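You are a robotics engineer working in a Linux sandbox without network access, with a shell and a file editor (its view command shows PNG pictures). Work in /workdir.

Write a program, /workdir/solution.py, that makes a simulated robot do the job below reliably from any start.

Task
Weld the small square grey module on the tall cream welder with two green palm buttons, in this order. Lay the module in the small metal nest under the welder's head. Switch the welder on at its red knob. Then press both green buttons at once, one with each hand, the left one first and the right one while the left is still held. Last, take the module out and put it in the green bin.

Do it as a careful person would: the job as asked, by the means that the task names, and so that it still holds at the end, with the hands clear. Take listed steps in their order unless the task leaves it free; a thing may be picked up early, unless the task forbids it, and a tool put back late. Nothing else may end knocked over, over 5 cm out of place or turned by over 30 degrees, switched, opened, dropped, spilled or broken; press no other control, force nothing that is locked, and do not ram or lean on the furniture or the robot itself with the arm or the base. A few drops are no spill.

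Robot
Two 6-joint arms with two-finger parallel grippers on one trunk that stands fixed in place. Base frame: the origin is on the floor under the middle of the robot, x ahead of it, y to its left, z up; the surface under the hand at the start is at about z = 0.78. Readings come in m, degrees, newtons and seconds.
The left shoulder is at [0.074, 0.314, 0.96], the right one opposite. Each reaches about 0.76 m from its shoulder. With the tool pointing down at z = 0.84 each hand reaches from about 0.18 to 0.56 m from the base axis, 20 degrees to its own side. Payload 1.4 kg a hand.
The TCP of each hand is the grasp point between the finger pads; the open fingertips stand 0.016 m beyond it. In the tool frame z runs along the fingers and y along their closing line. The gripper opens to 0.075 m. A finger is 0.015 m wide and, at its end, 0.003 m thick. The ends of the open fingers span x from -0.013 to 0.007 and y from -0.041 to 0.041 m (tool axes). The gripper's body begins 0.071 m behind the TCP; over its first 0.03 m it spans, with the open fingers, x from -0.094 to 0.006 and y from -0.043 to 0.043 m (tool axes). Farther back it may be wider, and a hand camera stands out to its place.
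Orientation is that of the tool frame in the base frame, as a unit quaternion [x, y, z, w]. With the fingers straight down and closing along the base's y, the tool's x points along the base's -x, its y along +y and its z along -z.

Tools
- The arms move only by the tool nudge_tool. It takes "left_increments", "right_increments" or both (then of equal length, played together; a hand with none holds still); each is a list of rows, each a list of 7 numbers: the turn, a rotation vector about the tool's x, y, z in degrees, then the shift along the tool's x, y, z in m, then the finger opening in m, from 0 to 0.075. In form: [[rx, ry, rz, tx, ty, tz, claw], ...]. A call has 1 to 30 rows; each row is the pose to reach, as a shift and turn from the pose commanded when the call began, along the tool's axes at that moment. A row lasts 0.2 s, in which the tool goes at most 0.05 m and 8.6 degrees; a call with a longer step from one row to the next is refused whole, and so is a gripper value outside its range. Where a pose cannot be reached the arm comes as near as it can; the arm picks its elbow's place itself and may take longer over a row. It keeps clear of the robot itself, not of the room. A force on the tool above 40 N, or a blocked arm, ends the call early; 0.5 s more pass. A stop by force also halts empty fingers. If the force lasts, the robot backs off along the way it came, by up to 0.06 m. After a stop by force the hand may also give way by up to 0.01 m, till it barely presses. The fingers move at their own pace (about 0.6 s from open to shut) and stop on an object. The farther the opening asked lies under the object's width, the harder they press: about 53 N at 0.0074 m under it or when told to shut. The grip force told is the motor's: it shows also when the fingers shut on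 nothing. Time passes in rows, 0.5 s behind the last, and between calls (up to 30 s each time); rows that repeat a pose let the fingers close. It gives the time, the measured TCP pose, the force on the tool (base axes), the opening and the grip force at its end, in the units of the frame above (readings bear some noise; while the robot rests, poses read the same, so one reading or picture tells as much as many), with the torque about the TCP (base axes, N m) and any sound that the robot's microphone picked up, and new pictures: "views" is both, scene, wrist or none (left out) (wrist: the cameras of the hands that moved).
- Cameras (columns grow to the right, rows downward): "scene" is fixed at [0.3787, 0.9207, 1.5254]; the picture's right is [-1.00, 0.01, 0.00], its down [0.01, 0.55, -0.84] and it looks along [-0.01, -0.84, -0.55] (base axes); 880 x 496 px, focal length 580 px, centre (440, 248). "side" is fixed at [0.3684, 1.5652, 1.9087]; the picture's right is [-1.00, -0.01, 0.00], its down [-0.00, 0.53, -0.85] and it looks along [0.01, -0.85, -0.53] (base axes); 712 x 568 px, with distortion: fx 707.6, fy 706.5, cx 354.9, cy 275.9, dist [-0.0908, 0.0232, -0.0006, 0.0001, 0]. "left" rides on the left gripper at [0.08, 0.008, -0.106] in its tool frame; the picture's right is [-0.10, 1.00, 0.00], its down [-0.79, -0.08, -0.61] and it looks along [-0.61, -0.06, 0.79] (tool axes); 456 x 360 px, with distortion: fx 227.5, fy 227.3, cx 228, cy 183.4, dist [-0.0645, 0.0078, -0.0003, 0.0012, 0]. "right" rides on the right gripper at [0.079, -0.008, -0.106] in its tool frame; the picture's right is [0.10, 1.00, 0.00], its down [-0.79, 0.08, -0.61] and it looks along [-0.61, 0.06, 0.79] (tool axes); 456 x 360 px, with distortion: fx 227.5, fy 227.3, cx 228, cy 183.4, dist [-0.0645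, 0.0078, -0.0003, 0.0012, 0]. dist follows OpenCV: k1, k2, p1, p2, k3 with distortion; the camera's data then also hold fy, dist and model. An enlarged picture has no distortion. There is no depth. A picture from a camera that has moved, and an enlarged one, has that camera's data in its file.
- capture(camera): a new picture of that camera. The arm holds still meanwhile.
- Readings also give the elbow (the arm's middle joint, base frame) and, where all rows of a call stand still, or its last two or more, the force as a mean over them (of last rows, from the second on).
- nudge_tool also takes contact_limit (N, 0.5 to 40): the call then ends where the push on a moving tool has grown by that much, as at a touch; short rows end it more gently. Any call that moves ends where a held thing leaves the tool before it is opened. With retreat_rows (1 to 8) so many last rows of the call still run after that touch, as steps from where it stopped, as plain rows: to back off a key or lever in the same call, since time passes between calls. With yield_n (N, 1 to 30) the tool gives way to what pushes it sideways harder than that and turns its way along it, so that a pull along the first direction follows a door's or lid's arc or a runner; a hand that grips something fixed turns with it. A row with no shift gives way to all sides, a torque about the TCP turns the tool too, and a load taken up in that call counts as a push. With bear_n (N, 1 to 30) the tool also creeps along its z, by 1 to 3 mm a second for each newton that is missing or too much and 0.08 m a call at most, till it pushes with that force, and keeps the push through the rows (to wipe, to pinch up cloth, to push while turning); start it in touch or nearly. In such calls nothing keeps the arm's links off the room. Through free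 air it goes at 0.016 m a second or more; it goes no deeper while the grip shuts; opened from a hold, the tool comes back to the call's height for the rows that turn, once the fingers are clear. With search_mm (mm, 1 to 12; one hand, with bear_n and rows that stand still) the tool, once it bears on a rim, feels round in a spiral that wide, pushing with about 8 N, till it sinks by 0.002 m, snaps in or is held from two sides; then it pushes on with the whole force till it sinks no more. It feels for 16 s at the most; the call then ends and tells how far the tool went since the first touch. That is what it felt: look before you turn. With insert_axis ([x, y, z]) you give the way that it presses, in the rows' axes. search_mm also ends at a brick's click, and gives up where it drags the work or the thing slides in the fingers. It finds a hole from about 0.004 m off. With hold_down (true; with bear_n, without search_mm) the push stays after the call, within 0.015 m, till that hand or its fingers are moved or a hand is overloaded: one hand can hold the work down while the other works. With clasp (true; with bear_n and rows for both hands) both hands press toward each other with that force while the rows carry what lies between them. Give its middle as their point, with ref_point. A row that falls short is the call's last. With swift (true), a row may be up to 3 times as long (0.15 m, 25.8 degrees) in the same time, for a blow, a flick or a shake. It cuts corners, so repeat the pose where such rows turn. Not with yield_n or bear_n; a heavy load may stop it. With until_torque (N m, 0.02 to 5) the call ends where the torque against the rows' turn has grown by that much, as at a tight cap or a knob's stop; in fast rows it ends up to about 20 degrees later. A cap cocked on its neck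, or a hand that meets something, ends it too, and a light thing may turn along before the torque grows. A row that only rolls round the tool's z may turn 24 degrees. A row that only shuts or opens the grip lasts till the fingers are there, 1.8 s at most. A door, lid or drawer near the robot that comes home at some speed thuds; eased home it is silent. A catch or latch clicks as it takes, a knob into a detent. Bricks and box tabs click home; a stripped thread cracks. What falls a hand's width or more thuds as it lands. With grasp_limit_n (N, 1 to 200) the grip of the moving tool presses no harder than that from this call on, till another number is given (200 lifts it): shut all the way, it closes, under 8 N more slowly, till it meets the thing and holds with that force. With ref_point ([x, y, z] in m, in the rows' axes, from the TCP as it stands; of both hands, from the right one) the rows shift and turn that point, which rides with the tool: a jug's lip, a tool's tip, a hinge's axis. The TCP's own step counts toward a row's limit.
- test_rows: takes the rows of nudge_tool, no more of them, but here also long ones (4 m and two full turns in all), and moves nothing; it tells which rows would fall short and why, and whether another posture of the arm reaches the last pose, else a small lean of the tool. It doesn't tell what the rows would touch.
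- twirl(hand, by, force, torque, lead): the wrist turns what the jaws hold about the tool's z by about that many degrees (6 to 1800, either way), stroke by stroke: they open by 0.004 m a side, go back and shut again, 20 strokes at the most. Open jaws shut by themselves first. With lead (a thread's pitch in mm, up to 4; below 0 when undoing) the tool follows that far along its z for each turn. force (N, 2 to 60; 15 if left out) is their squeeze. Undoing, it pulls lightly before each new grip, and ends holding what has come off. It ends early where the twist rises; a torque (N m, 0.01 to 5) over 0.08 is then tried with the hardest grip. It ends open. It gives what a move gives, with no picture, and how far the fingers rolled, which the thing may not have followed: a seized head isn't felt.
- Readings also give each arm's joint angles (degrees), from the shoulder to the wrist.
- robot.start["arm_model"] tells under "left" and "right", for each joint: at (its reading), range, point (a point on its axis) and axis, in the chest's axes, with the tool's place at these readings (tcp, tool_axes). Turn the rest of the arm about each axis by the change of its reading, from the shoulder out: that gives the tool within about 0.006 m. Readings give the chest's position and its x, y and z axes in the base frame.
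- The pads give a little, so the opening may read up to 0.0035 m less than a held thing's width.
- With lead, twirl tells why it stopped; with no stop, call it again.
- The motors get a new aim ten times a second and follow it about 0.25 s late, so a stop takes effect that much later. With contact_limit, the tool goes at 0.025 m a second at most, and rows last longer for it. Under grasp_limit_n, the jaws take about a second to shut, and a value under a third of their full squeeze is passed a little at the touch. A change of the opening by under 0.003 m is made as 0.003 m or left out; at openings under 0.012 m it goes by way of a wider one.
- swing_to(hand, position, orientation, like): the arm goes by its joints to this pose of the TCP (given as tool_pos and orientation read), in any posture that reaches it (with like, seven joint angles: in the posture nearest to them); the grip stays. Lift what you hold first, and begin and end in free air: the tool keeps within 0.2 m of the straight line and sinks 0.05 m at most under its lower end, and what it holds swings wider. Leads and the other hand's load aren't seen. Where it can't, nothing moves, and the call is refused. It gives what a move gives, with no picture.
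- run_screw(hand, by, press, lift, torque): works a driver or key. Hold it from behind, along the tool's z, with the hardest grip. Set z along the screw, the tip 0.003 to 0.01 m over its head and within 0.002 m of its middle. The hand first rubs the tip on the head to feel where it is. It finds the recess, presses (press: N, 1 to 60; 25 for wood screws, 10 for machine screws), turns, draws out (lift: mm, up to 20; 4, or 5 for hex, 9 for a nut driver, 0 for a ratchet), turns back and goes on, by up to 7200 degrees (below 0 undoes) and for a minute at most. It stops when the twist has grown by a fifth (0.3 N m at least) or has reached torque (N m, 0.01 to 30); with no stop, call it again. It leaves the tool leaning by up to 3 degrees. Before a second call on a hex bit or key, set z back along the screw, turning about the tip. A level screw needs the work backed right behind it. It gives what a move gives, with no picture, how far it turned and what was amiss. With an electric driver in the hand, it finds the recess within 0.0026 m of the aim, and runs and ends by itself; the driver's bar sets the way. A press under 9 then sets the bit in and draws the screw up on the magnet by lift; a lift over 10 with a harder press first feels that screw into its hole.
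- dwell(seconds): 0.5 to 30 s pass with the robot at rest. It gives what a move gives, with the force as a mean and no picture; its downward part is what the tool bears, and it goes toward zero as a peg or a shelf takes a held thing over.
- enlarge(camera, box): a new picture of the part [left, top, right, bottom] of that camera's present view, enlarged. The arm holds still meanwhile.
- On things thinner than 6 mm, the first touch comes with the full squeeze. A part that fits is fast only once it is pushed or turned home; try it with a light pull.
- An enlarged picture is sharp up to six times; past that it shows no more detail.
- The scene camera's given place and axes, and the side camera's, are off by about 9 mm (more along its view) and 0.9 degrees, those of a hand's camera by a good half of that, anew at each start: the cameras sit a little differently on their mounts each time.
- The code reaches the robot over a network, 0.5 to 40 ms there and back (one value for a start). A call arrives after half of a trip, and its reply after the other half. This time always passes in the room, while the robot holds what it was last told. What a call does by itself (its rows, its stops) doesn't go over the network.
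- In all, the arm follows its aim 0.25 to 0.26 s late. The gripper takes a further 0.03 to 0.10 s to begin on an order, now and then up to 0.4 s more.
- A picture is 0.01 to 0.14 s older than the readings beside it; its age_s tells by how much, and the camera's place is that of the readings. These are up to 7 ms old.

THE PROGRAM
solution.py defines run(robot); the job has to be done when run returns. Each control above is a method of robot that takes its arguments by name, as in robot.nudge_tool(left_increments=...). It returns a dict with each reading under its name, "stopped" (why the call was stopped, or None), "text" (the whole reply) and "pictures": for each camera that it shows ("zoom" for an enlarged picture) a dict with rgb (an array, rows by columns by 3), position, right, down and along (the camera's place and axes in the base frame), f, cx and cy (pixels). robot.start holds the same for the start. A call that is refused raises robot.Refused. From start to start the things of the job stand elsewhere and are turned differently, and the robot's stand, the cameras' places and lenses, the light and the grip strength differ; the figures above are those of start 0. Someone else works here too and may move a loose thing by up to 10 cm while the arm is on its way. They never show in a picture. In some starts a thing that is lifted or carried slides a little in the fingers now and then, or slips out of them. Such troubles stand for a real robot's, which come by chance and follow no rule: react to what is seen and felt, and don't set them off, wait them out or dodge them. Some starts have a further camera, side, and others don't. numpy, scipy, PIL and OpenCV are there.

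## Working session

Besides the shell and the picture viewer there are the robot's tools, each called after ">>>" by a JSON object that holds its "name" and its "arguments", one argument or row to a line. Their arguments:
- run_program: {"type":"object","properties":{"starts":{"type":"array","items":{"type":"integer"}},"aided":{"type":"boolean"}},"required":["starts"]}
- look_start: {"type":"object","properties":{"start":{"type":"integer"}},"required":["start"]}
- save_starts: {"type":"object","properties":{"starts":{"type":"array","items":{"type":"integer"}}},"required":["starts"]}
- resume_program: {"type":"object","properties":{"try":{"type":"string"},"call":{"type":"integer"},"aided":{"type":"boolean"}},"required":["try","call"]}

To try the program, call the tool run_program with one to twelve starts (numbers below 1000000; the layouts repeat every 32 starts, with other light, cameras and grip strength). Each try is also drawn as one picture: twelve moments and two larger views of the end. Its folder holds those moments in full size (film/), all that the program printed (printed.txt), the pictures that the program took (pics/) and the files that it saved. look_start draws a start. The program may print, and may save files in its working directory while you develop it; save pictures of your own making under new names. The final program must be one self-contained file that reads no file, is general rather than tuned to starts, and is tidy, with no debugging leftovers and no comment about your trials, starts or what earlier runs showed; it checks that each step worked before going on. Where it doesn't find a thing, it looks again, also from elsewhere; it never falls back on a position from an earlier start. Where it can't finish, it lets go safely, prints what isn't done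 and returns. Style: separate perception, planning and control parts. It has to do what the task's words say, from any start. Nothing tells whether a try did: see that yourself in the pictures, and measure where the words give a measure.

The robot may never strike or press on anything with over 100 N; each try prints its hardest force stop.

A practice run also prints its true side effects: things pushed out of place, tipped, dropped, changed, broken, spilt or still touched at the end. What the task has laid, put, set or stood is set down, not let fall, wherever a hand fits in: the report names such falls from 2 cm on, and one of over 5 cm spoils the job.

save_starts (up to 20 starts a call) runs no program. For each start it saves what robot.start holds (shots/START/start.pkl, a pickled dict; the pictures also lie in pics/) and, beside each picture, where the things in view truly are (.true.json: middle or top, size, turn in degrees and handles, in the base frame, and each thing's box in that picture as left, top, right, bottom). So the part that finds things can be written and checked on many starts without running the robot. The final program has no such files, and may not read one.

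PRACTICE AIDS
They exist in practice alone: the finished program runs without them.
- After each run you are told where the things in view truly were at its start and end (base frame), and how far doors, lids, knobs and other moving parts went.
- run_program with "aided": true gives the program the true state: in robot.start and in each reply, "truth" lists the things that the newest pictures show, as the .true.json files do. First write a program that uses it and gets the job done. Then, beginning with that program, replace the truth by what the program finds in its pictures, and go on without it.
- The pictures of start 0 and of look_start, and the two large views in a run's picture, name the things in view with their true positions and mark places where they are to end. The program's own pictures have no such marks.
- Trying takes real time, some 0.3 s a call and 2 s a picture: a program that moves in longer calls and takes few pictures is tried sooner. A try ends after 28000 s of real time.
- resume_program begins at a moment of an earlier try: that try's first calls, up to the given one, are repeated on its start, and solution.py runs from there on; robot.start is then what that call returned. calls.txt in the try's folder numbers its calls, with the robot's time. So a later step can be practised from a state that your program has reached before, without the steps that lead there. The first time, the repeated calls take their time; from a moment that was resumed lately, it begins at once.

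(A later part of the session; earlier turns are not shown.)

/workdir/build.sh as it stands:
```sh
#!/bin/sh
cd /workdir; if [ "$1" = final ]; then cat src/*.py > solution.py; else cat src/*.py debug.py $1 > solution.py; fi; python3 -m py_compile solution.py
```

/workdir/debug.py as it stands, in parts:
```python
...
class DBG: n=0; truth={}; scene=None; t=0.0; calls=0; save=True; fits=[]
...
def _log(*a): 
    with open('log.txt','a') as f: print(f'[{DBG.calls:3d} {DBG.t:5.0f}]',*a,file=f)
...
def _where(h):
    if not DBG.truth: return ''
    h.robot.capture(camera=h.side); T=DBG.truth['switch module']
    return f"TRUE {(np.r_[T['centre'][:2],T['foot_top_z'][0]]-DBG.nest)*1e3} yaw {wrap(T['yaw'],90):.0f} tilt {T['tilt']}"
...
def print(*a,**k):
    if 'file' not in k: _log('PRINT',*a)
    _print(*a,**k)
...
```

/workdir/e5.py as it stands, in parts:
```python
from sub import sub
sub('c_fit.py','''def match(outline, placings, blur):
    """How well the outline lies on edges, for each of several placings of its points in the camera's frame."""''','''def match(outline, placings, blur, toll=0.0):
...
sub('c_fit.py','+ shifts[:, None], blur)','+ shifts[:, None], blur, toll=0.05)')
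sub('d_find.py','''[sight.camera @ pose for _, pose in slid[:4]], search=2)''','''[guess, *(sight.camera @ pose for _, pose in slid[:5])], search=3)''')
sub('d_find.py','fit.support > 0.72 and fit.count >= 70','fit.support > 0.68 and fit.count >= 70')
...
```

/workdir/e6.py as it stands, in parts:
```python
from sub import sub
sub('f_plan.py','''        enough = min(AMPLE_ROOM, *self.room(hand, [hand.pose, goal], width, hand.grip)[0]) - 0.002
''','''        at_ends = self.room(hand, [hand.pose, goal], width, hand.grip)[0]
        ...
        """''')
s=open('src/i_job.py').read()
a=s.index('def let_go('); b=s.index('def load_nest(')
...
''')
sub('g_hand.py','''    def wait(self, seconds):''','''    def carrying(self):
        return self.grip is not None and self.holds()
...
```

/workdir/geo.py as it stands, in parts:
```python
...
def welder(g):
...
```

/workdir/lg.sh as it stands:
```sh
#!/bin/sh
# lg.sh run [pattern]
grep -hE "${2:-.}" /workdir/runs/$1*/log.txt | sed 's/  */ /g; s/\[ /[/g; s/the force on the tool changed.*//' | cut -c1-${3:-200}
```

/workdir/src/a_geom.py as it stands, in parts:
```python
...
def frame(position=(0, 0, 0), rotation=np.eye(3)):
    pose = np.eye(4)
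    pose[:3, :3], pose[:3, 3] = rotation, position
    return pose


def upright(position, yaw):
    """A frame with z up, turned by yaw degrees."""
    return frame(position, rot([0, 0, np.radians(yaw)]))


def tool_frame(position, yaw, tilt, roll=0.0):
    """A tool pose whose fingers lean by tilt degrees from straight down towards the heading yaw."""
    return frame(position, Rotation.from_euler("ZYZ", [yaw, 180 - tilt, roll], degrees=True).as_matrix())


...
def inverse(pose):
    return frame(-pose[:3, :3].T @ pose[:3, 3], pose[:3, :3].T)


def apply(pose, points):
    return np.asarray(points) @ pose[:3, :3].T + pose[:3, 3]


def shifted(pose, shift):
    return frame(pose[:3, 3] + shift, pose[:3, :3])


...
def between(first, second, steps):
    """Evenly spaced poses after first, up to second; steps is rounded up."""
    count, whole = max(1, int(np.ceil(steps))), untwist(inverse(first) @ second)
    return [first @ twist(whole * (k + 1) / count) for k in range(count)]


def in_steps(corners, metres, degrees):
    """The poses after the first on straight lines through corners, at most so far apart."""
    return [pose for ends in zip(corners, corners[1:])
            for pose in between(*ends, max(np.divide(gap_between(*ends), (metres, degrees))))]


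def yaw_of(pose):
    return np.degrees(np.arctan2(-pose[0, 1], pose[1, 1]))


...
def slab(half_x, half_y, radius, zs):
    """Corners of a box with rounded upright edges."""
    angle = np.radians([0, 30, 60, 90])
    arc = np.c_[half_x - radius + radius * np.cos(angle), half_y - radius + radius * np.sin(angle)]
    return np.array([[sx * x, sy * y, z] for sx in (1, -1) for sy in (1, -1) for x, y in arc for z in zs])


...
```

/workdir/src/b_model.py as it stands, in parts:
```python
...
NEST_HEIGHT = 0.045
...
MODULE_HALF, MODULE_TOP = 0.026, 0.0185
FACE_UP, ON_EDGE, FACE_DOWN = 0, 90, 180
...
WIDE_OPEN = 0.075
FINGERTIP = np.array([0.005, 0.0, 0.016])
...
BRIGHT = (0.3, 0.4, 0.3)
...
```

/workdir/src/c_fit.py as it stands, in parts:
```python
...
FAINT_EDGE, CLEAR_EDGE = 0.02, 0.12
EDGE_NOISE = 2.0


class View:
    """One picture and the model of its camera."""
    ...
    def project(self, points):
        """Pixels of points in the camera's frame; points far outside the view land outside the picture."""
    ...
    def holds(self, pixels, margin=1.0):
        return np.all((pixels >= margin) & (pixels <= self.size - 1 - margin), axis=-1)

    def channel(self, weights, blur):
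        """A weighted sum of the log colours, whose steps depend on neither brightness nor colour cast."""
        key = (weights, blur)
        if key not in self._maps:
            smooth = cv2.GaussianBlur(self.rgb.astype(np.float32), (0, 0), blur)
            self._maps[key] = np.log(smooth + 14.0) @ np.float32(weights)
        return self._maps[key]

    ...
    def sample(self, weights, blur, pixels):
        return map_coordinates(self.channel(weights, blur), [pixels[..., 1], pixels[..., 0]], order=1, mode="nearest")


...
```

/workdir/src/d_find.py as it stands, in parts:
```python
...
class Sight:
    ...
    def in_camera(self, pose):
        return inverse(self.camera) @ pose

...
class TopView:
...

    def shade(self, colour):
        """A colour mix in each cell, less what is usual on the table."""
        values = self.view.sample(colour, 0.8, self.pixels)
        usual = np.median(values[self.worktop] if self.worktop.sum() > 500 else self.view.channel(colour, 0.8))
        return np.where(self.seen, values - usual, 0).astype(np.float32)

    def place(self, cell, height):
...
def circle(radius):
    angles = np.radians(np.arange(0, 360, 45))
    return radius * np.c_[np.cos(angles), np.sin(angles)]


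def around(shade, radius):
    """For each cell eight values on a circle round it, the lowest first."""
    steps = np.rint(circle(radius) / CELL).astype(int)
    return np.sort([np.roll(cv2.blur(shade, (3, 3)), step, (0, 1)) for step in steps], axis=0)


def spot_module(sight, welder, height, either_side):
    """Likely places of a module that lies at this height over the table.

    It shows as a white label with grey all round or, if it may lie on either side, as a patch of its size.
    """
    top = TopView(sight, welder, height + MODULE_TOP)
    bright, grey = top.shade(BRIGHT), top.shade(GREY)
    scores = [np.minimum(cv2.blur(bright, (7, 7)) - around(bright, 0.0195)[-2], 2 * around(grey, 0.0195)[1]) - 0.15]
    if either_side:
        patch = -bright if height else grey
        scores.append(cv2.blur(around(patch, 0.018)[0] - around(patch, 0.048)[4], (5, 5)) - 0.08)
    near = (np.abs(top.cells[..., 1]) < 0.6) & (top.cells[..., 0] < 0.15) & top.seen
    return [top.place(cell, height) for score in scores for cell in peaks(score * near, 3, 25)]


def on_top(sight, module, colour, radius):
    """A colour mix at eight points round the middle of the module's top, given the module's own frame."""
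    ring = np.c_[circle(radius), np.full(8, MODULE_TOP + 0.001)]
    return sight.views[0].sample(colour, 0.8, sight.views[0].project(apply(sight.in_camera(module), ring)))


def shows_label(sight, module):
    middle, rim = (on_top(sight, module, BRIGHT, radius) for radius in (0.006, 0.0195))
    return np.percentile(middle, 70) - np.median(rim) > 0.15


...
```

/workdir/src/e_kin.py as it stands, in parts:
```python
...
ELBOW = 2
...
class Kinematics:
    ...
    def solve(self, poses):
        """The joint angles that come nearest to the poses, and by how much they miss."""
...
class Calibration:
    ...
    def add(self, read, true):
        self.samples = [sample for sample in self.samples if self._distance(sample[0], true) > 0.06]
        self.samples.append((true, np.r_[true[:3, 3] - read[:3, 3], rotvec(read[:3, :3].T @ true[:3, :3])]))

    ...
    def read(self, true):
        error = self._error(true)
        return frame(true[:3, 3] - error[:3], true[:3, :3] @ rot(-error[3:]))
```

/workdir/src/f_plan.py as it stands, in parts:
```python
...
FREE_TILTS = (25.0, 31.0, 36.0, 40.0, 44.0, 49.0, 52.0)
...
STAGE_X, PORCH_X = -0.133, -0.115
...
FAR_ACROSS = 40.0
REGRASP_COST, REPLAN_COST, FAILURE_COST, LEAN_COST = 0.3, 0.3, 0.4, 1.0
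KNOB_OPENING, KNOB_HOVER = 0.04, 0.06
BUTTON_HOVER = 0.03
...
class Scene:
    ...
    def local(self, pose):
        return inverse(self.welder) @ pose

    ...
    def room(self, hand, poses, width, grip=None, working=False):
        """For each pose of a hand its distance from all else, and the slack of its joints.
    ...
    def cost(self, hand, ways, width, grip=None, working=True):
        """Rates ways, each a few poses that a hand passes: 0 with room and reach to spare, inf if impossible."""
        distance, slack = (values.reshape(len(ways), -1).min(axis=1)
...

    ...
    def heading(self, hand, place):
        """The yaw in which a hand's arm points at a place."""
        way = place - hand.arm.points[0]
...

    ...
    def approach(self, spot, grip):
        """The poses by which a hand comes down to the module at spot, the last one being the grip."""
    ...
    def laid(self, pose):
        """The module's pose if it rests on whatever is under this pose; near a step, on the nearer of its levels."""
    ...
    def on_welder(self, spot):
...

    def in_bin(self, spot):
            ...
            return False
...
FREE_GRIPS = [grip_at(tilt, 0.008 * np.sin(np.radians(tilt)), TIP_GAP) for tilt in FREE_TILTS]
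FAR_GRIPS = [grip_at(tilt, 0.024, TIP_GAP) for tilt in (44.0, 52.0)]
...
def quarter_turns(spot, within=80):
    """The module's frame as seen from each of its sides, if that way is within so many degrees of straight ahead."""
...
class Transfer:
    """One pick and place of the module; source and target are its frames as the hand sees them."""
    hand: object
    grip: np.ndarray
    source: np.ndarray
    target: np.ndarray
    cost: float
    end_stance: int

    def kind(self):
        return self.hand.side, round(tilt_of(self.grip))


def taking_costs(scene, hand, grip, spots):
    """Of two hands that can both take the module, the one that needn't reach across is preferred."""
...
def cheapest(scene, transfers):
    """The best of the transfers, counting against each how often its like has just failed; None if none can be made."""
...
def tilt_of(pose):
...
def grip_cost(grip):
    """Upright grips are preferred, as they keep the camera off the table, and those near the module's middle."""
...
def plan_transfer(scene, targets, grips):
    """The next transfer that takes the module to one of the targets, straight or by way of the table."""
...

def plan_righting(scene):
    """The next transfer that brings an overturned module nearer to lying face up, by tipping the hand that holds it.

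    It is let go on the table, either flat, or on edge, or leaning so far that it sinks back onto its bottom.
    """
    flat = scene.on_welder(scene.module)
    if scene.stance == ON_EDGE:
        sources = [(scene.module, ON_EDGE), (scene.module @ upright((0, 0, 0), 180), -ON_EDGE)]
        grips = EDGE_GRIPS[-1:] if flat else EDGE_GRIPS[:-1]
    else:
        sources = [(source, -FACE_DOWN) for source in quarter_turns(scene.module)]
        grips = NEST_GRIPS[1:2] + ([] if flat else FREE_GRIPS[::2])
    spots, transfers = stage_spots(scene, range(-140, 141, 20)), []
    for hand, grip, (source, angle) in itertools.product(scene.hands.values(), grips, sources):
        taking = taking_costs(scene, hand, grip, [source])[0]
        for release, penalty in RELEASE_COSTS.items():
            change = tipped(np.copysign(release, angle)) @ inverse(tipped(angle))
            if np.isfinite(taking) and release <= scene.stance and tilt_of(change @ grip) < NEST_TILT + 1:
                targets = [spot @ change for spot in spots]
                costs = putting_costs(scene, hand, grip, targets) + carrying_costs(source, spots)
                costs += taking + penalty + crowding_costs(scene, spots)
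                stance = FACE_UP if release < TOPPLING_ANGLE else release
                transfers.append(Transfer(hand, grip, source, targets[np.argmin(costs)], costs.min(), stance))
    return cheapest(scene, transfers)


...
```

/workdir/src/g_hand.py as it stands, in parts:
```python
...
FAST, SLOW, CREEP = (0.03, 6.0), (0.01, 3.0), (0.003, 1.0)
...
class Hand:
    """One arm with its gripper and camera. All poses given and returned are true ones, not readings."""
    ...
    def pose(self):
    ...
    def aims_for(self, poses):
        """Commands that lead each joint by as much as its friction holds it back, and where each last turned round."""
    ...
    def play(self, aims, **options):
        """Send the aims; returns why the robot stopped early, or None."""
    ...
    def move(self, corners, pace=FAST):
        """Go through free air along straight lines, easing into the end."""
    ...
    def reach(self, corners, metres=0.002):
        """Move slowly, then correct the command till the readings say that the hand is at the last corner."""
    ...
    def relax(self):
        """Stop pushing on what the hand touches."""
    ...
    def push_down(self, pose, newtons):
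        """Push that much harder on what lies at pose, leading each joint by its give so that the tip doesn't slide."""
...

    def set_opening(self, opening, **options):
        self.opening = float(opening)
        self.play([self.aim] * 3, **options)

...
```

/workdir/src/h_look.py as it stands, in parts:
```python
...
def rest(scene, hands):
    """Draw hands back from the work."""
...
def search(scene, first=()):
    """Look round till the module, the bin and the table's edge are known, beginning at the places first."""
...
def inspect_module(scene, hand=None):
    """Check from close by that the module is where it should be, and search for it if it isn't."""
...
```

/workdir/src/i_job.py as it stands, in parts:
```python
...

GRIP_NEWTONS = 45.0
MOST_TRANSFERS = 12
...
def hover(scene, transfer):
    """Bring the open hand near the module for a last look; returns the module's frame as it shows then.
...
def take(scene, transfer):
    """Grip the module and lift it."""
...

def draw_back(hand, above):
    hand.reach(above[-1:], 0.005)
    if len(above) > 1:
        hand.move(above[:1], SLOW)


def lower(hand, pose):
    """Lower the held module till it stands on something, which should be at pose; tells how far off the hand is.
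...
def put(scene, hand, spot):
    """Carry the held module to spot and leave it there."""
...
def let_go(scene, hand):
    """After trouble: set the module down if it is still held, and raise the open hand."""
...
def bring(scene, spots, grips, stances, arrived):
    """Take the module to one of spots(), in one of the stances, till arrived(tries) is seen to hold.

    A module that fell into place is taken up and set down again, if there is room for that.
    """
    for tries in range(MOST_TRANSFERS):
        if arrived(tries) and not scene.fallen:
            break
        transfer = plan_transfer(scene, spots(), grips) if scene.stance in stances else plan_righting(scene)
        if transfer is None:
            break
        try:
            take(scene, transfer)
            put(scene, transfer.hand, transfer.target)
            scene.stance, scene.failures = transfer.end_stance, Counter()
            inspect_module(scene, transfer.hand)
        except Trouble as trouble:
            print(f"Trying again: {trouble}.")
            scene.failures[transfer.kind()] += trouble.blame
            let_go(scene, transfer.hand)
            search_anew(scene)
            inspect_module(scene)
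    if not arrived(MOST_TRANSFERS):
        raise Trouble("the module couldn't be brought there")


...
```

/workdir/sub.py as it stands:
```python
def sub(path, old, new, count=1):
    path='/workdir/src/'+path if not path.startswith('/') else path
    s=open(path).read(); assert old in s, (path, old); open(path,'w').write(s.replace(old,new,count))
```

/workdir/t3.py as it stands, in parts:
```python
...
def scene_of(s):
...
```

```bash
cd /workdir/src && cat ../x9.py | head -40; python3 - <<'EOF'
import sys; sys.path.insert(0,'..')
from sub import sub
# ---- washed-out label
sub('c_fit.py','''EDGE_NOISE = 2.0
''','''EDGE_NOISE = 2.0
PEDESTAL = 14.0
WHITE = np.log(255 + PEDESTAL)
''')
sub('c_fit.py','np.log(smooth + 14.0)','np.log(smooth + PEDESTAL)')
sub('d_find.py','''    def shade(self, colour):
        """A colour mix in each cell, less what is usual on the table."""
        values = self.view.sample(colour, 0.8, self.pixels)
        usual = np.median(values[self.worktop] if self.worktop.sum() > 500 else self.view.channel(colour, 0.8))
        return np.where(self.seen, values - usual, 0).astype(np.float32)
''','''    def usual(self, colour):
        """What a colour mix mostly is on the table."""
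        if self.worktop.sum() > 500:
            return np.median(self.view.sample(colour, 0.8, self.pixels[self.worktop]))
        return np.median(self.view.channel(colour, 0.8))

    def shade(self, colour):
        """A colour mix in each cell, less what is usual on the table."""
        values = self.view.sample(colour, 0.8, self.pixels) - self.usual(colour)
        return np.where(self.seen, values, 0).astype(np.float32)
''')
sub('d_find.py','''def spot_module(sight''','''def label_contrast(label, rim):
    """How much brighter the label is than the rim round it, making up for what an overexposed picture cuts off."""
    return (label - rim) / np.clip((WHITE - rim) / 0.3, 0.1, 1)


def spot_module(sight''')
sub('d_find.py','''    scores = [np.minimum(cv2.blur(bright, (7, 7)) - around(bright, 0.0195)[-2], 2 * around(grey, 0.0195)[1]) - 0.15]
''','''    label = label_contrast(cv2.blur(bright, (7, 7)) + top.usual(BRIGHT), around(bright, 0.0195)[-2] + top.usual(BRIGHT))
    scores = [np.minimum(label, 2 * around(grey, 0.0195)[1]) - 0.15]
''')
sub('d_find.py','''    """A colour mix at eight points round the middle of the module's top, given the module's own frame."""
    ring = np.c_[circle(radius), np.full(8, MODULE_TOP + 0.001)]
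    return sight.views[0].sample(colour, 0.8, sight.views[0].project(apply(sight.in_camera(module), ring)))
''','''    """A colour mix at eight points round the middle of the module's top, given the module's own frame."""
    top, view = sight.in_camera(module) @ frame((0, 0, MODULE_TOP + 0.001)), sight.views[-1]
    if not view.holds(view.project(apply(top, slab(MODULE_HALF, MODULE_HALF, 0.01, (0,))))).all():
        view = sight.views[0]
    return view.sample(colour, 0.8, view.project(apply(top, np.c_[circle(radius), np.zeros(8)])))
''')
sub('d_find.py','''    return np.percentile(middle, 70) - np.median(rim) > 0.15
''','''    return label_contrast(np.percentile(middle, 70), np.median(rim)) > 0.15
''')
EOF
cd .. && python3 t65.py | grep -v '^\[2\|^\[1'; cat > t68.py <<'EOF'
# spot_module: old against new on stored survey views
import pickle,glob,sys,numpy as np
from multiprocessing import Pool
def load(d):
    g={}; exec(''.join(open(f).read() for f in sorted(glob.glob(d+'/*.py'))),g); return g
O,N=load('old/src_047'),load('src')
def work(p):
    out=[]
    try: F=pickle.load(open(p,'rb'))
    except Exception: return out
    seen=set()
    for f in F:
        if f['name']!='fit_welder' or len(f['views'])!=1 or 'switch module' not in f['truth'] or f['scene']['module'] is not None: continue
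        key=f['camera'].round(5).tobytes()
        if key in seen: continue
        seen.add(key)
        T=f['truth']['switch module']; nest=f['truth']['ultrasonic welder nest']['top']; W=f['scene']['welder']
        true=W[:2,3]+np.array(T['centre'][:2])-nest[:2]
        r=[]
        for G in (O,N):
            v=G['View'].__new__(G['View']); v.__dict__.update(f['views'][0]); v._maps={}
            s=G['Sight']([v],f['camera'],f['blockers'])
            sc=G['Scene']({},W)
            spots=[G['upright'](q,0) for h in (0,.03,.045) for q in G['spot_module'](s,W,h,False)]
            gs=[q for q in spots if G['gap_between'](q,sc.laid(q))[0]<.006]
            r+=[len(gs),any(np.linalg.norm(q[:2,3]-true)<.025 for q in gs)]
        out.append((p.split('/')[1],f['n'],*r))
    return out
if __name__=='__main__':
    R=sum(Pool(2).map(work,sorted(glob.glob('runs/0[2-4]*/fits.pkl'))),[])
    A=np.array([r[2:] for r in R],float); print(len(R),A.sum(0))
    print([r for r in R if r[3]!=r[5]])
EOF
time python3 t68.py
```

```text
_sd=set_down
DBG.forced=0
def set_down(scene,hand,spot,tolerance):
    if scene.in_bin(spot) and DBG.forced<2:
        DBG.forced+=1
        *above,down=scene.approach(spot,hand.grip)
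        hand.reach(above[-1:],0.004)
        if DBG.forced==1: lower(hand,down)
        _log('FORCED',_where(hand))
        raise Mishap('forced')
    return _sd(scene,hand,spot,tolerance)
cal [10.2  2.7  7.6  2.1 -2.  -0.2]
[0.6 0.  0.8] [ 0.6 -0.5  0.8]
['211_right', '212_zoom'] 0.88 506 [ -39.8 -537.1  -37.9] 46.44481679349737 label 0.20776749 True
   spots [[-26.0, -540.0, -45.0]]
['215_right', '216_zoom'] 0.92 457 [ -38.9 -536.5  -37.7] 46.32414140567008 label 0.25260925 True
   spots [[-30.0, -538.0, -45.0]]
['219_right'] 0.72 113 [ -36.7 -536.6  -40. ] 46.60239596523142 label 0.060776234 True
   spots [[-28.0, -538.0, -45.0]]
['222_right'] 0.69 114 [ -35.9 -533.9  -39. ] 46.90622941048514 label 0.023683071 True
   spots [[-22.0, -532.0, -45.0]]
['244_right'] 0.98 118 [ -42.8 -531.9  -42.2] 46.36390056287896 label 0.131145 True
   spots [[-38.0, -534.0, -45.0]]
['247_right'] 0.77 94 [ -35.5 -536.1  -39.7] 46.89619055373868 label 0.13045692 True
   spots [[-30.0, -538.0, -45.0]]
386 [935. 210. 954. 211.]
[('048_start177', 4, 2, False, 2, True)]
real	4m12.867s
user	8m5.338s
sys	0m15.344s
```

```bash
cd /workdir/src && python3 - <<'EOF'
import sys; sys.path.insert(0,'..')
from sub import sub
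sub('f_plan.py','''REGRASP_COST, REPLAN_COST, FAILURE_COST, LEAN_COST = 0.3, 0.3, 0.4, 1.0
''','''REGRASP_COST, REPLAN_COST, FAILURE_COST, LEAN_COST, SLIDE_COST = 0.3, 0.3, 0.4, 1.0, 1.2
''')
sub('f_plan.py','''    """One pick and place of the module; source and target are its frames as the hand sees them."""
    hand: object
    grip: np.ndarray
    source: np.ndarray
    target: np.ndarray
    cost: float
    end_stance: int

    def kind(self):
        return self.hand.side, round(tilt_of(self.grip))
''','''    """One pick and place of the module, or one slide; source and target are its frames as the hand sees them."""
    hand: object
    grip: np.ndarray
    source: np.ndarray
    target: np.ndarray
    cost: float
    end_stance: int
    slides: bool = False

    def kind(self):
        return self.hand.side, round(tilt_of(self.grip)), self.slides
''')
sub('f_plan.py','''def plan_righting(scene):''','''def least_taking_costs(scene, shifts):
    """What the best grip on the module would cost if it lay shifted by each of these."""
    choices = itertools.product(scene.hands.values(), FREE_GRIPS + FAR_GRIPS, quarter_turns(scene.module))
    return np.min([taking_costs(scene, hand, grip, [shifted(side, shift) for shift in shifts]) + grip_cost(grip)
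                   for hand, grip, side in choices], axis=0)


def plan_slide(scene):
    """A slide over the table, under shut fingertips, if that frees a module which is hard to grip; else None."""
    source, top = scene.module, apply(scene.module, [0, 0, MODULE_TOP])
    if scene.stance == ON_EDGE or scene.on_welder(source) or scene.in_bin(source):
        return None
    staying = least_taking_costs(scene, [np.zeros(3)])[0] + FAILURE_COST * scene.failures.total()
    if staying < SLIDE_COST:
        return None
    shifts = np.vstack([np.c_[circle(length), np.zeros(8)] for length in (0.045, 0.075, 0.11)])
    shifts = [shift for shift in shifts if scene.local(shifted(source, shift))[0, 3] > STAGE_X - 0.01]
    onward = least_taking_costs(scene, shifts) + 8 * np.linalg.norm(shifts, axis=1) + SLIDE_COST
    slides = []
    for hand, tilt, turn in itertools.product(scene.hands.values(), FREE_TILTS[::2], (0, -15, 15)):
        touch = tool_frame(top, scene.heading(hand, top) + turn, tilt) @ frame(-FINGERTIP)
        grip = inverse(source) @ touch
        touching = scene.cost(hand, [scene.approach(source, grip)], 0.0)[0] + grip_cost(grip) + 0.003 * abs(turn)
        if np.isfinite(touching):
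            ways = [between(touch, shifted(touch, shift), 3) for shift in shifts]
            costs = onward + 0.5 * (touching + scene.cost(hand, ways, 0.0, grip))
            target = shifted(source, shifts[np.argmin(costs)])
            slides.append(Transfer(hand, grip, source, target, costs.min(), scene.stance, slides=True))
    return cheapest(scene, [slide for slide in slides if slide.cost < staying])


def plan_righting(scene):''')
sub('i_job.py','''def draw_back(hand, above):''','''def slide(scene, transfer):
    """Press lightly on the module's top with the shut fingertips and draw it over the table."""
    hand, shift = transfer.hand, transfer.target[:3, 3] - transfer.source[:3, 3]
    hand.set_opening(0.0, grasp_limit_n=20)
    source = hover(scene, transfer)
    touch = source @ transfer.grip
    hand.reach([shifted(touch, [0, 0, 0.01])], 0.004)
    lower(hand, touch)
    hand.push_down(touch, SLIDE_NEWTONS)
    start = hand.pose
    hand.wipe(shift)
    scene.module = scene.laid(shifted(source, hand.pose[:3, 3] - start[:3, 3]))
    hand.relax()
    hand.move([shifted(hand.pose, [0, 0, 0.036])], SLOW)
    hand.set_opening(WIDE_OPEN)


def draw_back(hand, above):''')
sub('i_job.py','''GRIP_NEWTONS = 45.0''','''GRIP_NEWTONS, SLIDE_NEWTONS = 45.0, 2.5''')
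sub('i_job.py','''        transfer = plan_transfer(scene, spots(), grips) if scene.stance in stances else plan_righting(scene)
        if transfer is None:
            break
        try:
            take(scene, transfer)
            put(scene, transfer.hand, transfer.target)
''','''        transfer = plan_slide(scene)
        if transfer is None:
            transfer = plan_transfer(scene, spots(), grips) if scene.stance in stances else plan_righting(scene)
        if transfer is None:
            break
        try:
            if transfer.slides:
                slide(scene, transfer)
            else:
                take(scene, transfer)
                put(scene, transfer.hand, transfer.target)
''')
sub('g_hand.py','''    def set_opening(self''','''    def wipe(self, shift):
        """Move along a surface by shift, keeping up the push on it."""
        push = self.aim @ inverse(self.read)
        self.play([push @ aim for aim in self.aims_for(in_steps([self.pose, shifted(self.pose, shift)], *CREEP))[0]])

    def set_opening(self''')
EOF
cd .. && python3 --version && cat > t69.py <<'EOF'
from t3 import *
from multiprocessing import Pool
def work(a):
    s,y,x=a
    sc=scene_of(s); out=[]; t0=time.time()
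    for yaw in (-30,0,15):
        sc.module=sc.welder@upright((x,y,-NEST_HEIGHT),yaw)
        st=least_taking_costs(sc,[np.zeros(3)])[0]
        t=plan_slide(sc)
        if t is None: out.append(f'{st:4.1f} no slide'+' '*22); continue
        ap=[t.source@t.grip,t.target@t.grip]; d=(t.target-t.source)[:2,3]*1e3
        out.append(f'{st:4.1f} {t.hand.side[0]}{tilt_of(t.grip):2.0f} ({d[0]:4.0f},{d[1]:4.0f}) c{t.cost:.1f} d{1e3*sc.room(t.hand,ap,0.,None,True)[0].min():2.0f} e{np.degrees(t.hand.arm.solve(ap)[0][:,ELBOW].min()):3.0f}')
    return f'{sc.welder[0,3]:.2f},{sc.welder[1,3]:5.2f} x{x:5.2f} y{y:.3f} '+' | '.join(out)+f' {(time.time()-t0)/3:.1f}s'
if __name__=='__main__':
    for l in Pool(2).map(work,[(s,y,x) for s in (12,16) for y in (.187,.21,.27) for x in (-.09,-.04,.01,.05,.1)],1): print(l)
EOF
time python3 t69.py
```

```text
Python 3.13.15
0.69, 0.00 x-0.09 y0.187  0.3 no slide                       |  2.0 l25 (   0,  45) c1.7 d37 e 59 |  0.2 no slide                       0.8s
0.69, 0.00 x-0.04 y0.187  2.9 l36 ( -78,  78) c2.2 d37 e 60 |  inf l36 (   0,  75) c2.3 d37 e 60 |  inf l36 (   0,  75) c2.2 d37 e 60 1.8s
0.69, 0.00 x 0.01 y0.187  2.9 l52 (   0,  45) c2.8 d22 e 68 |  inf l52 (   0,  75) c2.4 d22 e 68 |  inf l52 ( -78,  78) c3.0 d22 e 68 1.7s
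0.69, 0.00 x 0.05 y0.187  3.1 l52 ( -53,  53) c2.3 d22 e 44 |  inf l52 ( -32,  32) c2.4 d22 e 44 |  inf l52 ( -53,  53) c2.3 d22 e 44 1.5s
0.69, 0.00 x 0.10 y0.187  inf no slide                       |  inf no slide                       |  inf no slide                       1.4s
0.69, 0.00 x-0.09 y0.210  0.1 no slide                       |  0.1 no slide                       |  0.1 no slide                       0.5s
0.69, 0.00 x-0.04 y0.210  0.2 no slide                       |  0.4 no slide                       |  1.4 no slide                       1.0s
0.69, 0.00 x 0.01 y0.210  0.4 no slide                       |  0.9 no slide                       |  1.5 no slide                       1.0s
0.69, 0.00 x 0.05 y0.210  3.0 l52 ( -32,  32) c2.2 d22 e 47 |  1.8 no slide                       |  4.0 l52 ( -32,  32) c2.2 d22 e 47 1.5s
0.69, 0.00 x 0.10 y0.210  inf no slide                       |  inf no slide                       |  inf no slide                       1.4s
0.69, 0.00 x-0.09 y0.270  0.1 no slide                       |  0.1 no slide                       |  0.1 no slide                       0.5s
0.69, 0.00 x-0.04 y0.270  0.1 no slide                       |  0.1 no slide                       |  0.1 no slide                       0.5s
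0.69, 0.00 x 0.01 y0.270  2.7 l44 ( -45,   0) c1.8 d42 e 56 |  0.9 no slide                       |  0.6 no slide                       0.9s
0.69, 0.00 x 0.05 y0.270  4.8 l52 ( -32, -32) c2.1 d22 e 50 |  2.4 l52 ( -32, -32) c2.1 d22 e 50 |  1.8 no slide                       1.5s
0.69, 0.00 x 0.10 y0.270  inf no slide                       |  inf no slide                       |  inf no slide                       1.4s
0.64,-0.05 x-0.09 y0.187  0.3 no slide                       |  2.0 l25 (   0,  45) c1.7 d36 e 76 |  0.1 no slide                       0.8s
0.64,-0.05 x-0.04 y0.187  2.9 l36 ( -78,  78) c2.2 d36 e 77 |  inf l36 (   0,  75) c2.2 d36 e 77 |  0.2 no slide                       1.2s
0.64,-0.05 x 0.01 y0.187  2.9 l44 (  53,  53) c2.3 d33 e 48 |  inf l44 (   0,  75) c2.3 d33 e 71 |  inf l44 (  53,  53) c2.5 d33 e 48 1.7s
0.64,-0.05 x 0.05 y0.187  2.9 l52 ( -32,  32) c1.9 d22 e 68 |  inf l52 (   0,  45) c1.9 d22 e 68 |  inf l52 (   0,  45) c2.1 d22 e 68 1.5s
0.64,-0.05 x 0.10 y0.187  3.3 no slide                       |  inf no slide                       |  inf no slide                       1.3s
0.64,-0.05 x-0.09 y0.210  0.1 no slide                       |  0.1 no slide                       |  0.1 no slide                       0.4s
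0.64,-0.05 x-0.04 y0.210  0.1 no slide                       |  0.2 no slide                       |  0.2 no slide                       0.4s
0.64,-0.05 x 0.01 y0.210  0.2 no slide                       |  0.4 no slide                       |  0.8 no slide                       0.5s
0.64,-0.05 x 0.05 y0.210  0.4 no slide                       |  0.7 no slide                       |  1.9 l44 ( -32,  32) c1.9 d42 e 53 0.9s
0.64,-0.05 x 0.10 y0.210  3.1 l52 ( -75,   0) c2.5 d22 e 39 |  3.0 l52 ( -32,  32) c2.4 d22 e 39 |  inf l52 ( -32,  32) c2.5 d22 e 39 1.4s
0.64,-0.05 x-0.09 y0.270  0.1 no slide                       |  0.1 no slide                       |  0.1 no slide                       0.4s
0.64,-0.05 x-0.04 y0.270  0.1 no slide                       |  0.1 no slide                       |  0.1 no slide                       0.4s
0.64,-0.05 x 0.01 y0.270  1.6 no slide                       |  0.5 no slide                       |  0.3 no slide                       1.0s
0.64,-0.05 x 0.05 y0.270  0.8 no slide                       |  1.9 l44 ( -32, -32) c1.8 d42 e 60 |  1.0 no slide                       0.8s
0.64,-0.05 x 0.10 y0.270  3.0 l52 ( -32, -32) c2.2 d22 e 47 |  1.3 no slide                       |  2.4 l52 ( -32, -32) c2.3 d22 e 47 1.3s
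real	0m49.746s
user	1m34.162s
sys	0m0.396s
```

```bash
cd /workdir && sed -i 's/scene.failures.total()/sum(scene.failures.values())/' src/f_plan.py && cat >> debug.py <<'EOF'

_ps=plan_slide
def plan_slide(scene):
    t=_ps(scene)
    if t is not None: _log(f'PLAN slide {t.hand.side} tilt {tilt_of(t.grip):.0f} from {scene.local(t.source)[:2,3]*1e3} {yaw_of(t.source):.0f} by {(t.target-t.source)[:2,3]*1e3} cost {t.cost:.1f}')
    return t
_wi=Hand.wipe
def _wip(self,shift):
    p=self.pose; _log('wipe before',DBG.last[self.side+'_wrist_force'],(self.aim-self.read)[:3,3]*1e3,_where(self)); _wi(self,shift)
    _log('wipe',shift*1e3,'went',(self.pose-p)[:3,3]*1e3,DBG.last[self.side+'_wrist_force'],_where(self))
Hand.wipe=_wip
EOF
cat > x10.py <<'EOF'

def _tight(scene):
    search(scene); inspect_module(scene)
    goal=apply(scene.welder,[0.036,0.19,-NEST_HEIGHT]); hand=scene.hands['left']
    for _ in range(3):
        source=scene.module; shift=goal-source[:3,3]
        if np.linalg.norm(shift)<0.006: break
        shift*=min(1,0.1/np.linalg.norm(shift))
        top=apply(source,[0,0,MODULE_TOP])
        grip=inverse(source)@tool_frame(top,scene.heading(hand,top),52)@frame(-FINGERTIP)
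        _log('PLAN forced slide',shift*1e3)
        try: slide(scene,Transfer(hand,grip,source,shifted(source,shift),0,0,True))
        except Trouble as t: print('forced slide:',t); let_go(scene,hand)
        inspect_module(scene,hand)
    rest(scene,[hand])
STEPS=(('tight',_tight),STEPS[0])
EOF
./build.sh x10.py
```

```text
(no output)
```

>>> {"name": "run_program", "arguments": {
  "starts": [12,16],
  "aided": true
}}

```text
start 12: the program ran to its end; ended at 334 s after 245 calls; force stops 0; side effects: none; picture: runs/049_start12/film.png
truly, at the start (base frame, m): switch module middle [0.67, 0.217, 0.79], turned -4.0 degrees; ultrasonic welder nest top [0.69, 0.0, 0.825], turned -90.0 degrees; ultrasonic welder power switch middle [0.639, 0.0, 1.07], turned to -0.0 degrees (shut 0.0, open 90.0); ultrasonic welder left palm button middle [0.64, 0.115, 0.822], slid to -0.0 (shut 0.0, open 0.004); ultrasonic welder right palm button middle [0.64, -0.115, 0.822], slid to -0.0 (shut 0.0, open 0.004); parts bin middle [0.683, -0.312, 0.81], turned 161.0 degrees; insulating tape middle [0.713, 0.36, 0.789], turned 0.0 degrees; ultrasonic welder tool middle [0.69, 0.0, 0.91], slid to -0.0 (shut 0.0, open 0.012); ultrasonic welder ram middle [0.69, 0.0, 1.008], slid to -0.0 (shut 0.0, open 0.06)
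truly, at the end (base frame, m): switch module middle [0.688, -0.003, 0.835], turned -1.0 degrees; ultrasonic welder nest top [0.69, 0.0, 0.825], turned -90.0 degrees; ultrasonic welder power switch middle [0.639, 0.0, 1.07], turned to -0.0 degrees (shut 0.0, open 90.0); ultrasonic welder left palm button middle [0.64, 0.115, 0.822], slid to -0.0 (shut 0.0, open 0.004); ultrasonic welder right palm button middle [0.64, -0.115, 0.822], slid to -0.0 (shut 0.0, open 0.004); parts bin middle [0.683, -0.312, 0.81], turned 161.0 degrees
truly, parts that move: ultrasonic welder power switch turns from 0 (shut) to 90 (open) degrees: -0 at the start, -0 to -0 on the way, -0 at the end; ultrasonic welder left palm button slides from 0 (shut) to 4 (open) mm: -0 at the start, -0 to -0 on the way, -0 at the end; ultrasonic welder right palm button slides from 0 (shut) to 4 (open) mm: -0 at the start, -0 to -0 on the way, -0 at the end; ultrasonic welder tool slides from 0 (shut) to 12 (open) mm: -0 at the start, -0 to -0 on the way, -0 at the end; ultrasonic welder ram slides from 0 (shut) to 60 (open) mm: -0 at the start, -0 to -0 on the way, -0 at the end
Done: tight.
Done: lay the module in the nest.

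start 16: the program ran to its end; ended at 284 s after 205 calls; force stops 0; side effects: none; picture: runs/049_start16/film.png
truly, at the start (base frame, m): switch module middle [0.564, 0.29, 0.79], turned 49.0 degrees; ultrasonic welder nest top [0.64, -0.05, 0.825], turned -90.0 degrees; ultrasonic welder power switch middle [0.589, -0.05, 1.07], turned to -0.0 degrees (shut 0.0, open 90.0); ultrasonic welder left palm button middle [0.59, 0.065, 0.822], slid to -0.0 (shut 0.0, open 0.004); ultrasonic welder right palm button middle [0.59, -0.165, 0.822], slid to -0.0 (shut 0.0, open 0.004); parts bin middle [0.66, -0.33, 0.81], turned -80.0 degrees; insulating tape middle [0.671, 0.31, 0.789], turned 0.0 degrees; ultrasonic welder tool middle [0.64, -0.05, 0.91], slid to -0.0 (shut 0.0, open 0.012); ultrasonic welder ram middle [0.64, -0.05, 1.008], slid to -0.0 (shut 0.0, open 0.06)
truly, at the end (base frame, m): switch module middle [0.637, -0.051, 0.835], turned 2.0 degrees; ultrasonic welder nest top [0.64, -0.05, 0.825], turned -90.0 degrees; ultrasonic welder power switch middle [0.589, -0.05, 1.07], turned to -0.0 degrees (shut 0.0, open 90.0); ultrasonic welder left palm button middle [0.59, 0.065, 0.822], slid to -0.0 (shut 0.0, open 0.004); ultrasonic welder right palm button middle [0.59, -0.165, 0.822], slid to -0.0 (shut 0.0, open 0.004); parts bin middle [0.66, -0.33, 0.81], turned -80.0 degrees; insulating tape middle [0.671, 0.31, 0.789], turned 0.0 degrees
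truly, parts that move: ultrasonic welder power switch turns from 0 (shut) to 90 (open) degrees: -0 at the start, -0 to -0 on the way, -0 at the end; ultrasonic welder left palm button slides from 0 (shut) to 4 (open) mm: -0 at the start, -0 to -0 on the way, -0 at the end; ultrasonic welder right palm button slides from 0 (shut) to 4 (open) mm: -0 at the start, -0 to -0 on the way, -0 at the end; ultrasonic welder tool slides from 0 (shut) to 12 (open) mm: -0 at the start, -0 to -0 on the way, -0 at the end; ultrasonic welder ram slides from 0 (shut) to 60 (open) mm: -0 at the start, -0 to -0 on the way, -0 at the end
Done: tight.
Trying again: the module slipped out of the fingers.
Done: lay the module in the nest.
```

```bash
cd /workdir && for s in 12 16; do ./lg.sh 049_start$s 'PLAN|PRINT|wipe|feel|push|STOP' 230 | head -50; echo; done
```

```text
[37 53] PLAN forced slide [52.9 -27.3 0. ]
[45 65] feel left short 7.6 miss [4.4 -0.7 7.1] rot [0.2 -1. 0.1] TRUE [-20. 217. -45.] yaw -4 tilt 0
[47 68] push left [2.1 -0.2 -0.3] [-1.2, -0.2, 4.0] {'left palm button': -0.0, 'right palm button': -0.0, 'tool': -0.0, 'ram': -0.0}
[48 68] wipe before [-1.2, -0.2, 4.0] [-22.4 4.5 -35.7] TRUE [-20. 217. -45.] yaw -4 tilt 0
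[50 72] wipe [52.9 -27.3 0. ] went [48. -17.9 -13.9] [-8.3, 2.7, 4.7] TRUE [-9. 216. -45.] yaw -4 tilt 37
[74 106] PLAN forced slide [53.2 -26.5 0. ]
[82 118] feel left short 8.2 miss [3.8 -0.2 7.5] rot [-0.1 -1.4 -0. ] TRUE [-20. 217. -45.] yaw -4 tilt 0
[84 120] push left [0.8 2.3 -0. ] [1.3, -0.8, 4.0] {'left palm button': -0.0, 'right palm button': -0.0, 'tool': -0.0, 'ram': -0.0}
[85 120] wipe before [1.3, -0.8, 4.0] [-20.7 2.7 -36. ] TRUE [-20. 217. -45.] yaw -4 tilt 0
[87 125] wipe [53.2 -26.5 0. ] went [48.3 -19.2 -12.9] [-7.0, 2.8, 3.7] TRUE [-9. 216. -45.] yaw -4 tilt 37
[111 158] PLAN forced slide [53.7 -26.1 0. ]
[119 170] feel left short 8.0 miss [4.9 -1.6 7.2] rot [0.2 -1.3 0.1] TRUE [-20. 216. -45.] yaw -5 tilt 0
[121 173] push left [2.5 -0.1 -0.3] [-3.4, 0.0, 3.9] {'left palm button': -0.0, 'right palm button': -0.0, 'tool': -0.0, 'ram': -0.0}
[122 173] wipe before [-3.4, 0.0, 3.9] [-23. 4.8 -35.7] TRUE [-20. 216. -45.] yaw -5 tilt 0
[124 177] wipe [53.7 -26.1 0. ] went [47.9 -17.8 -13.7] [-7.6, 2.1, 4.8] TRUE [-9. 215. -45.] yaw -5 tilt 37
[149 215] PRINT Done: tight.
[156 222] PLAN slide left tilt 36 from [-18.1 217. ] -5 by [-31.8 31.8] cost 1.8
[168 239] feel left short 7.9 miss [1.5 1. 7.7] rot [-0.2 -0.6 -0.1] TRUE [-21. 216. -45.] yaw -5 tilt 0
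[170 241] push left [-2.1 0.8 0.7] [1.2, 0.0, 3.9] {'left palm button': -0.0, 'right palm button': -0.0, 'tool': -0.0, 'ram': -0.0}
[171 241] wipe before [1.2, 0.0, 3.9] [-11.8 0.9 -22.9] TRUE [-20. 216. -45.] yaw -5 tilt 0
[173 245] wipe [-31.8 31.8 0. ] went [-23.8 23.7 0.9] [6.4, -1.5, 0.9] TRUE [-35. 229. -45.] yaw -4 tilt 0
[180 251] PLAN left tilt 36 yaw -4 -> [-133. 120. -45.] -0 cost 4.4 edge -0.20399999999999996 room 9.6 24.0
[189 263] feel left short 4.8 miss [-0.1 -0. 4.8] rot [0.2 -0.7 0.2] TRUE [-35. 229. -45.] yaw -4 tilt 0
[196 274] feel left short 5.2 miss [-0.6 -0.4 5.3] rot [0.1 -0.1 -0.2] TRUE [-138. 123. -45.] yaw 0 tilt 0
[205 282] PLAN left tilt 67 yaw -0 -> [0. 0. 0.] -0 cost 2.3 edge -0.20399999999999996 room 27.5 9.299999999999999
[221 300] feel left short 0.4 miss [-0.5 0.2 0.4] rot [0.2 0.1 0. ] TRUE [-138. 123. -45.] yaw 0 tilt 0
[234 316] feel left short 8.7 miss [2.9 -1.4 8.3] rot [0.1 -0.6 -0.4] TRUE [-1. -3. 0.] yaw -1 tilt 0
[244 329] PRINT Done: lay the module in the nest.

[32 38] PLAN forced slide [56.4 -82.6 0. ]
[40 50] feel left short 6.7 miss [4.5 0.9 5.9] rot [-0.1 -1.5 -0.1] TRUE [-76. 340. -45.] yaw -41 tilt 0
[42 52] push left [1.2 0.5 -1. ] [-2.5, -0.2, 4.2] {'left palm button': -0.0, 'right palm button': -0.0, 'tool': -0.0, 'ram': -0.0}
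[43 52] wipe before [-2.5, -0.2, 4.2] [-21.6 0.4 -29.3] TRUE [-76. 340. -45.] yaw -41 tilt 0
[46 60] wipe [56.4 -82.6 0. ] went [39.7 -73.4 -19.9] [-7.8, 2.5, 7.2] TRUE [-78. 342. -45.] yaw -42 tilt 0
[69 92] PLAN forced slide [57.2 -82. 0. ]
[77 104] feel left short 6.8 miss [4.7 0.6 6.1] rot [0.1 -1.4 0. ] TRUE [-78. 342. -45.] yaw -42 tilt 0
[79 106] push left [1.2 0.3 -1. ] [-1.0, -0.2, 4.9] {'left palm button': -0.0, 'right palm button': -0.0, 'tool': -0.0, 'ram': -0.0}
[80 106] wipe before [-1.0, -0.2, 4.9] [-21.7 0.9 -29.2] TRUE [-78. 342. -45.] yaw -42 tilt 0
[83 114] wipe [57.2 -82. 0. ] went [41.5 -72.1 -18.9] [-8.4, 2.5, 8.2] TRUE [-80. 343. -45.] yaw -42 tilt 0
[106 146] PLAN forced slide [57.5 -81.8 0. ]
[114 158] feel left short 6.9 miss [4.4 0.9 6.2] rot [-0.1 -1.5 -0. ] TRUE [-80. 343. -45.] yaw -42 tilt 0
[116 160] push left [0.9 0.8 -1.1] [0.1, -0.4, 4.8] {'left palm button': -0.0, 'right palm button': -0.0, 'tool': -0.0, 'ram': -0.0}
[117 160] wipe before [0.1, -0.4, 4.8] [-21.2 0.4 -29. ] TRUE [-80. 343. -45.] yaw -42 tilt 0
[120 168] wipe [57.5 -81.8 0. ] went [40.9 -75.5 -18.7] [-7.3, 2.5, 8.0] TRUE [-82. 345. -45.] yaw -43 tilt 0
[144 203] PRINT Done: tight.
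[151 211] PLAN left tilt 25 yaw 46 -> [-133. 160. -45.] -0 cost 3.5 edge -0.20399999999999996 room 28.0 24.0
[159 222] feel left short 0.6 miss [0.5 0.9 0.6] rot [-0.1 0. -0.2] TRUE [-82. 345. -45.] yaw -43 tilt 0
[162 227] STOPPED stopped in row 7 (left hand): the held thing left the tool; the commanded pose is now the measured one
[162 227] PRINT Trying again: the module slipped out of the fingers.
[172 239] PLAN left tilt 67 yaw 31 -> [0. 0. 0.] -0 cost 2.7 edge -0.20399999999999996 room 15.299999999999999 9.299999999999999
[184 253] feel left short 0.7 miss [1.1 -0.5 0.7] rot [0. 0.1 -0.1] TRUE [-110. 247. -45.] yaw 32 tilt 0
[194 266] feel left short 11.6 miss [2.9 -1.9 11.2] rot [0.1 -0.9 -0.6] TRUE [-3. -1. 0.] yaw 2 tilt 4
[204 278] PRINT Done: lay the module in the nest.
```

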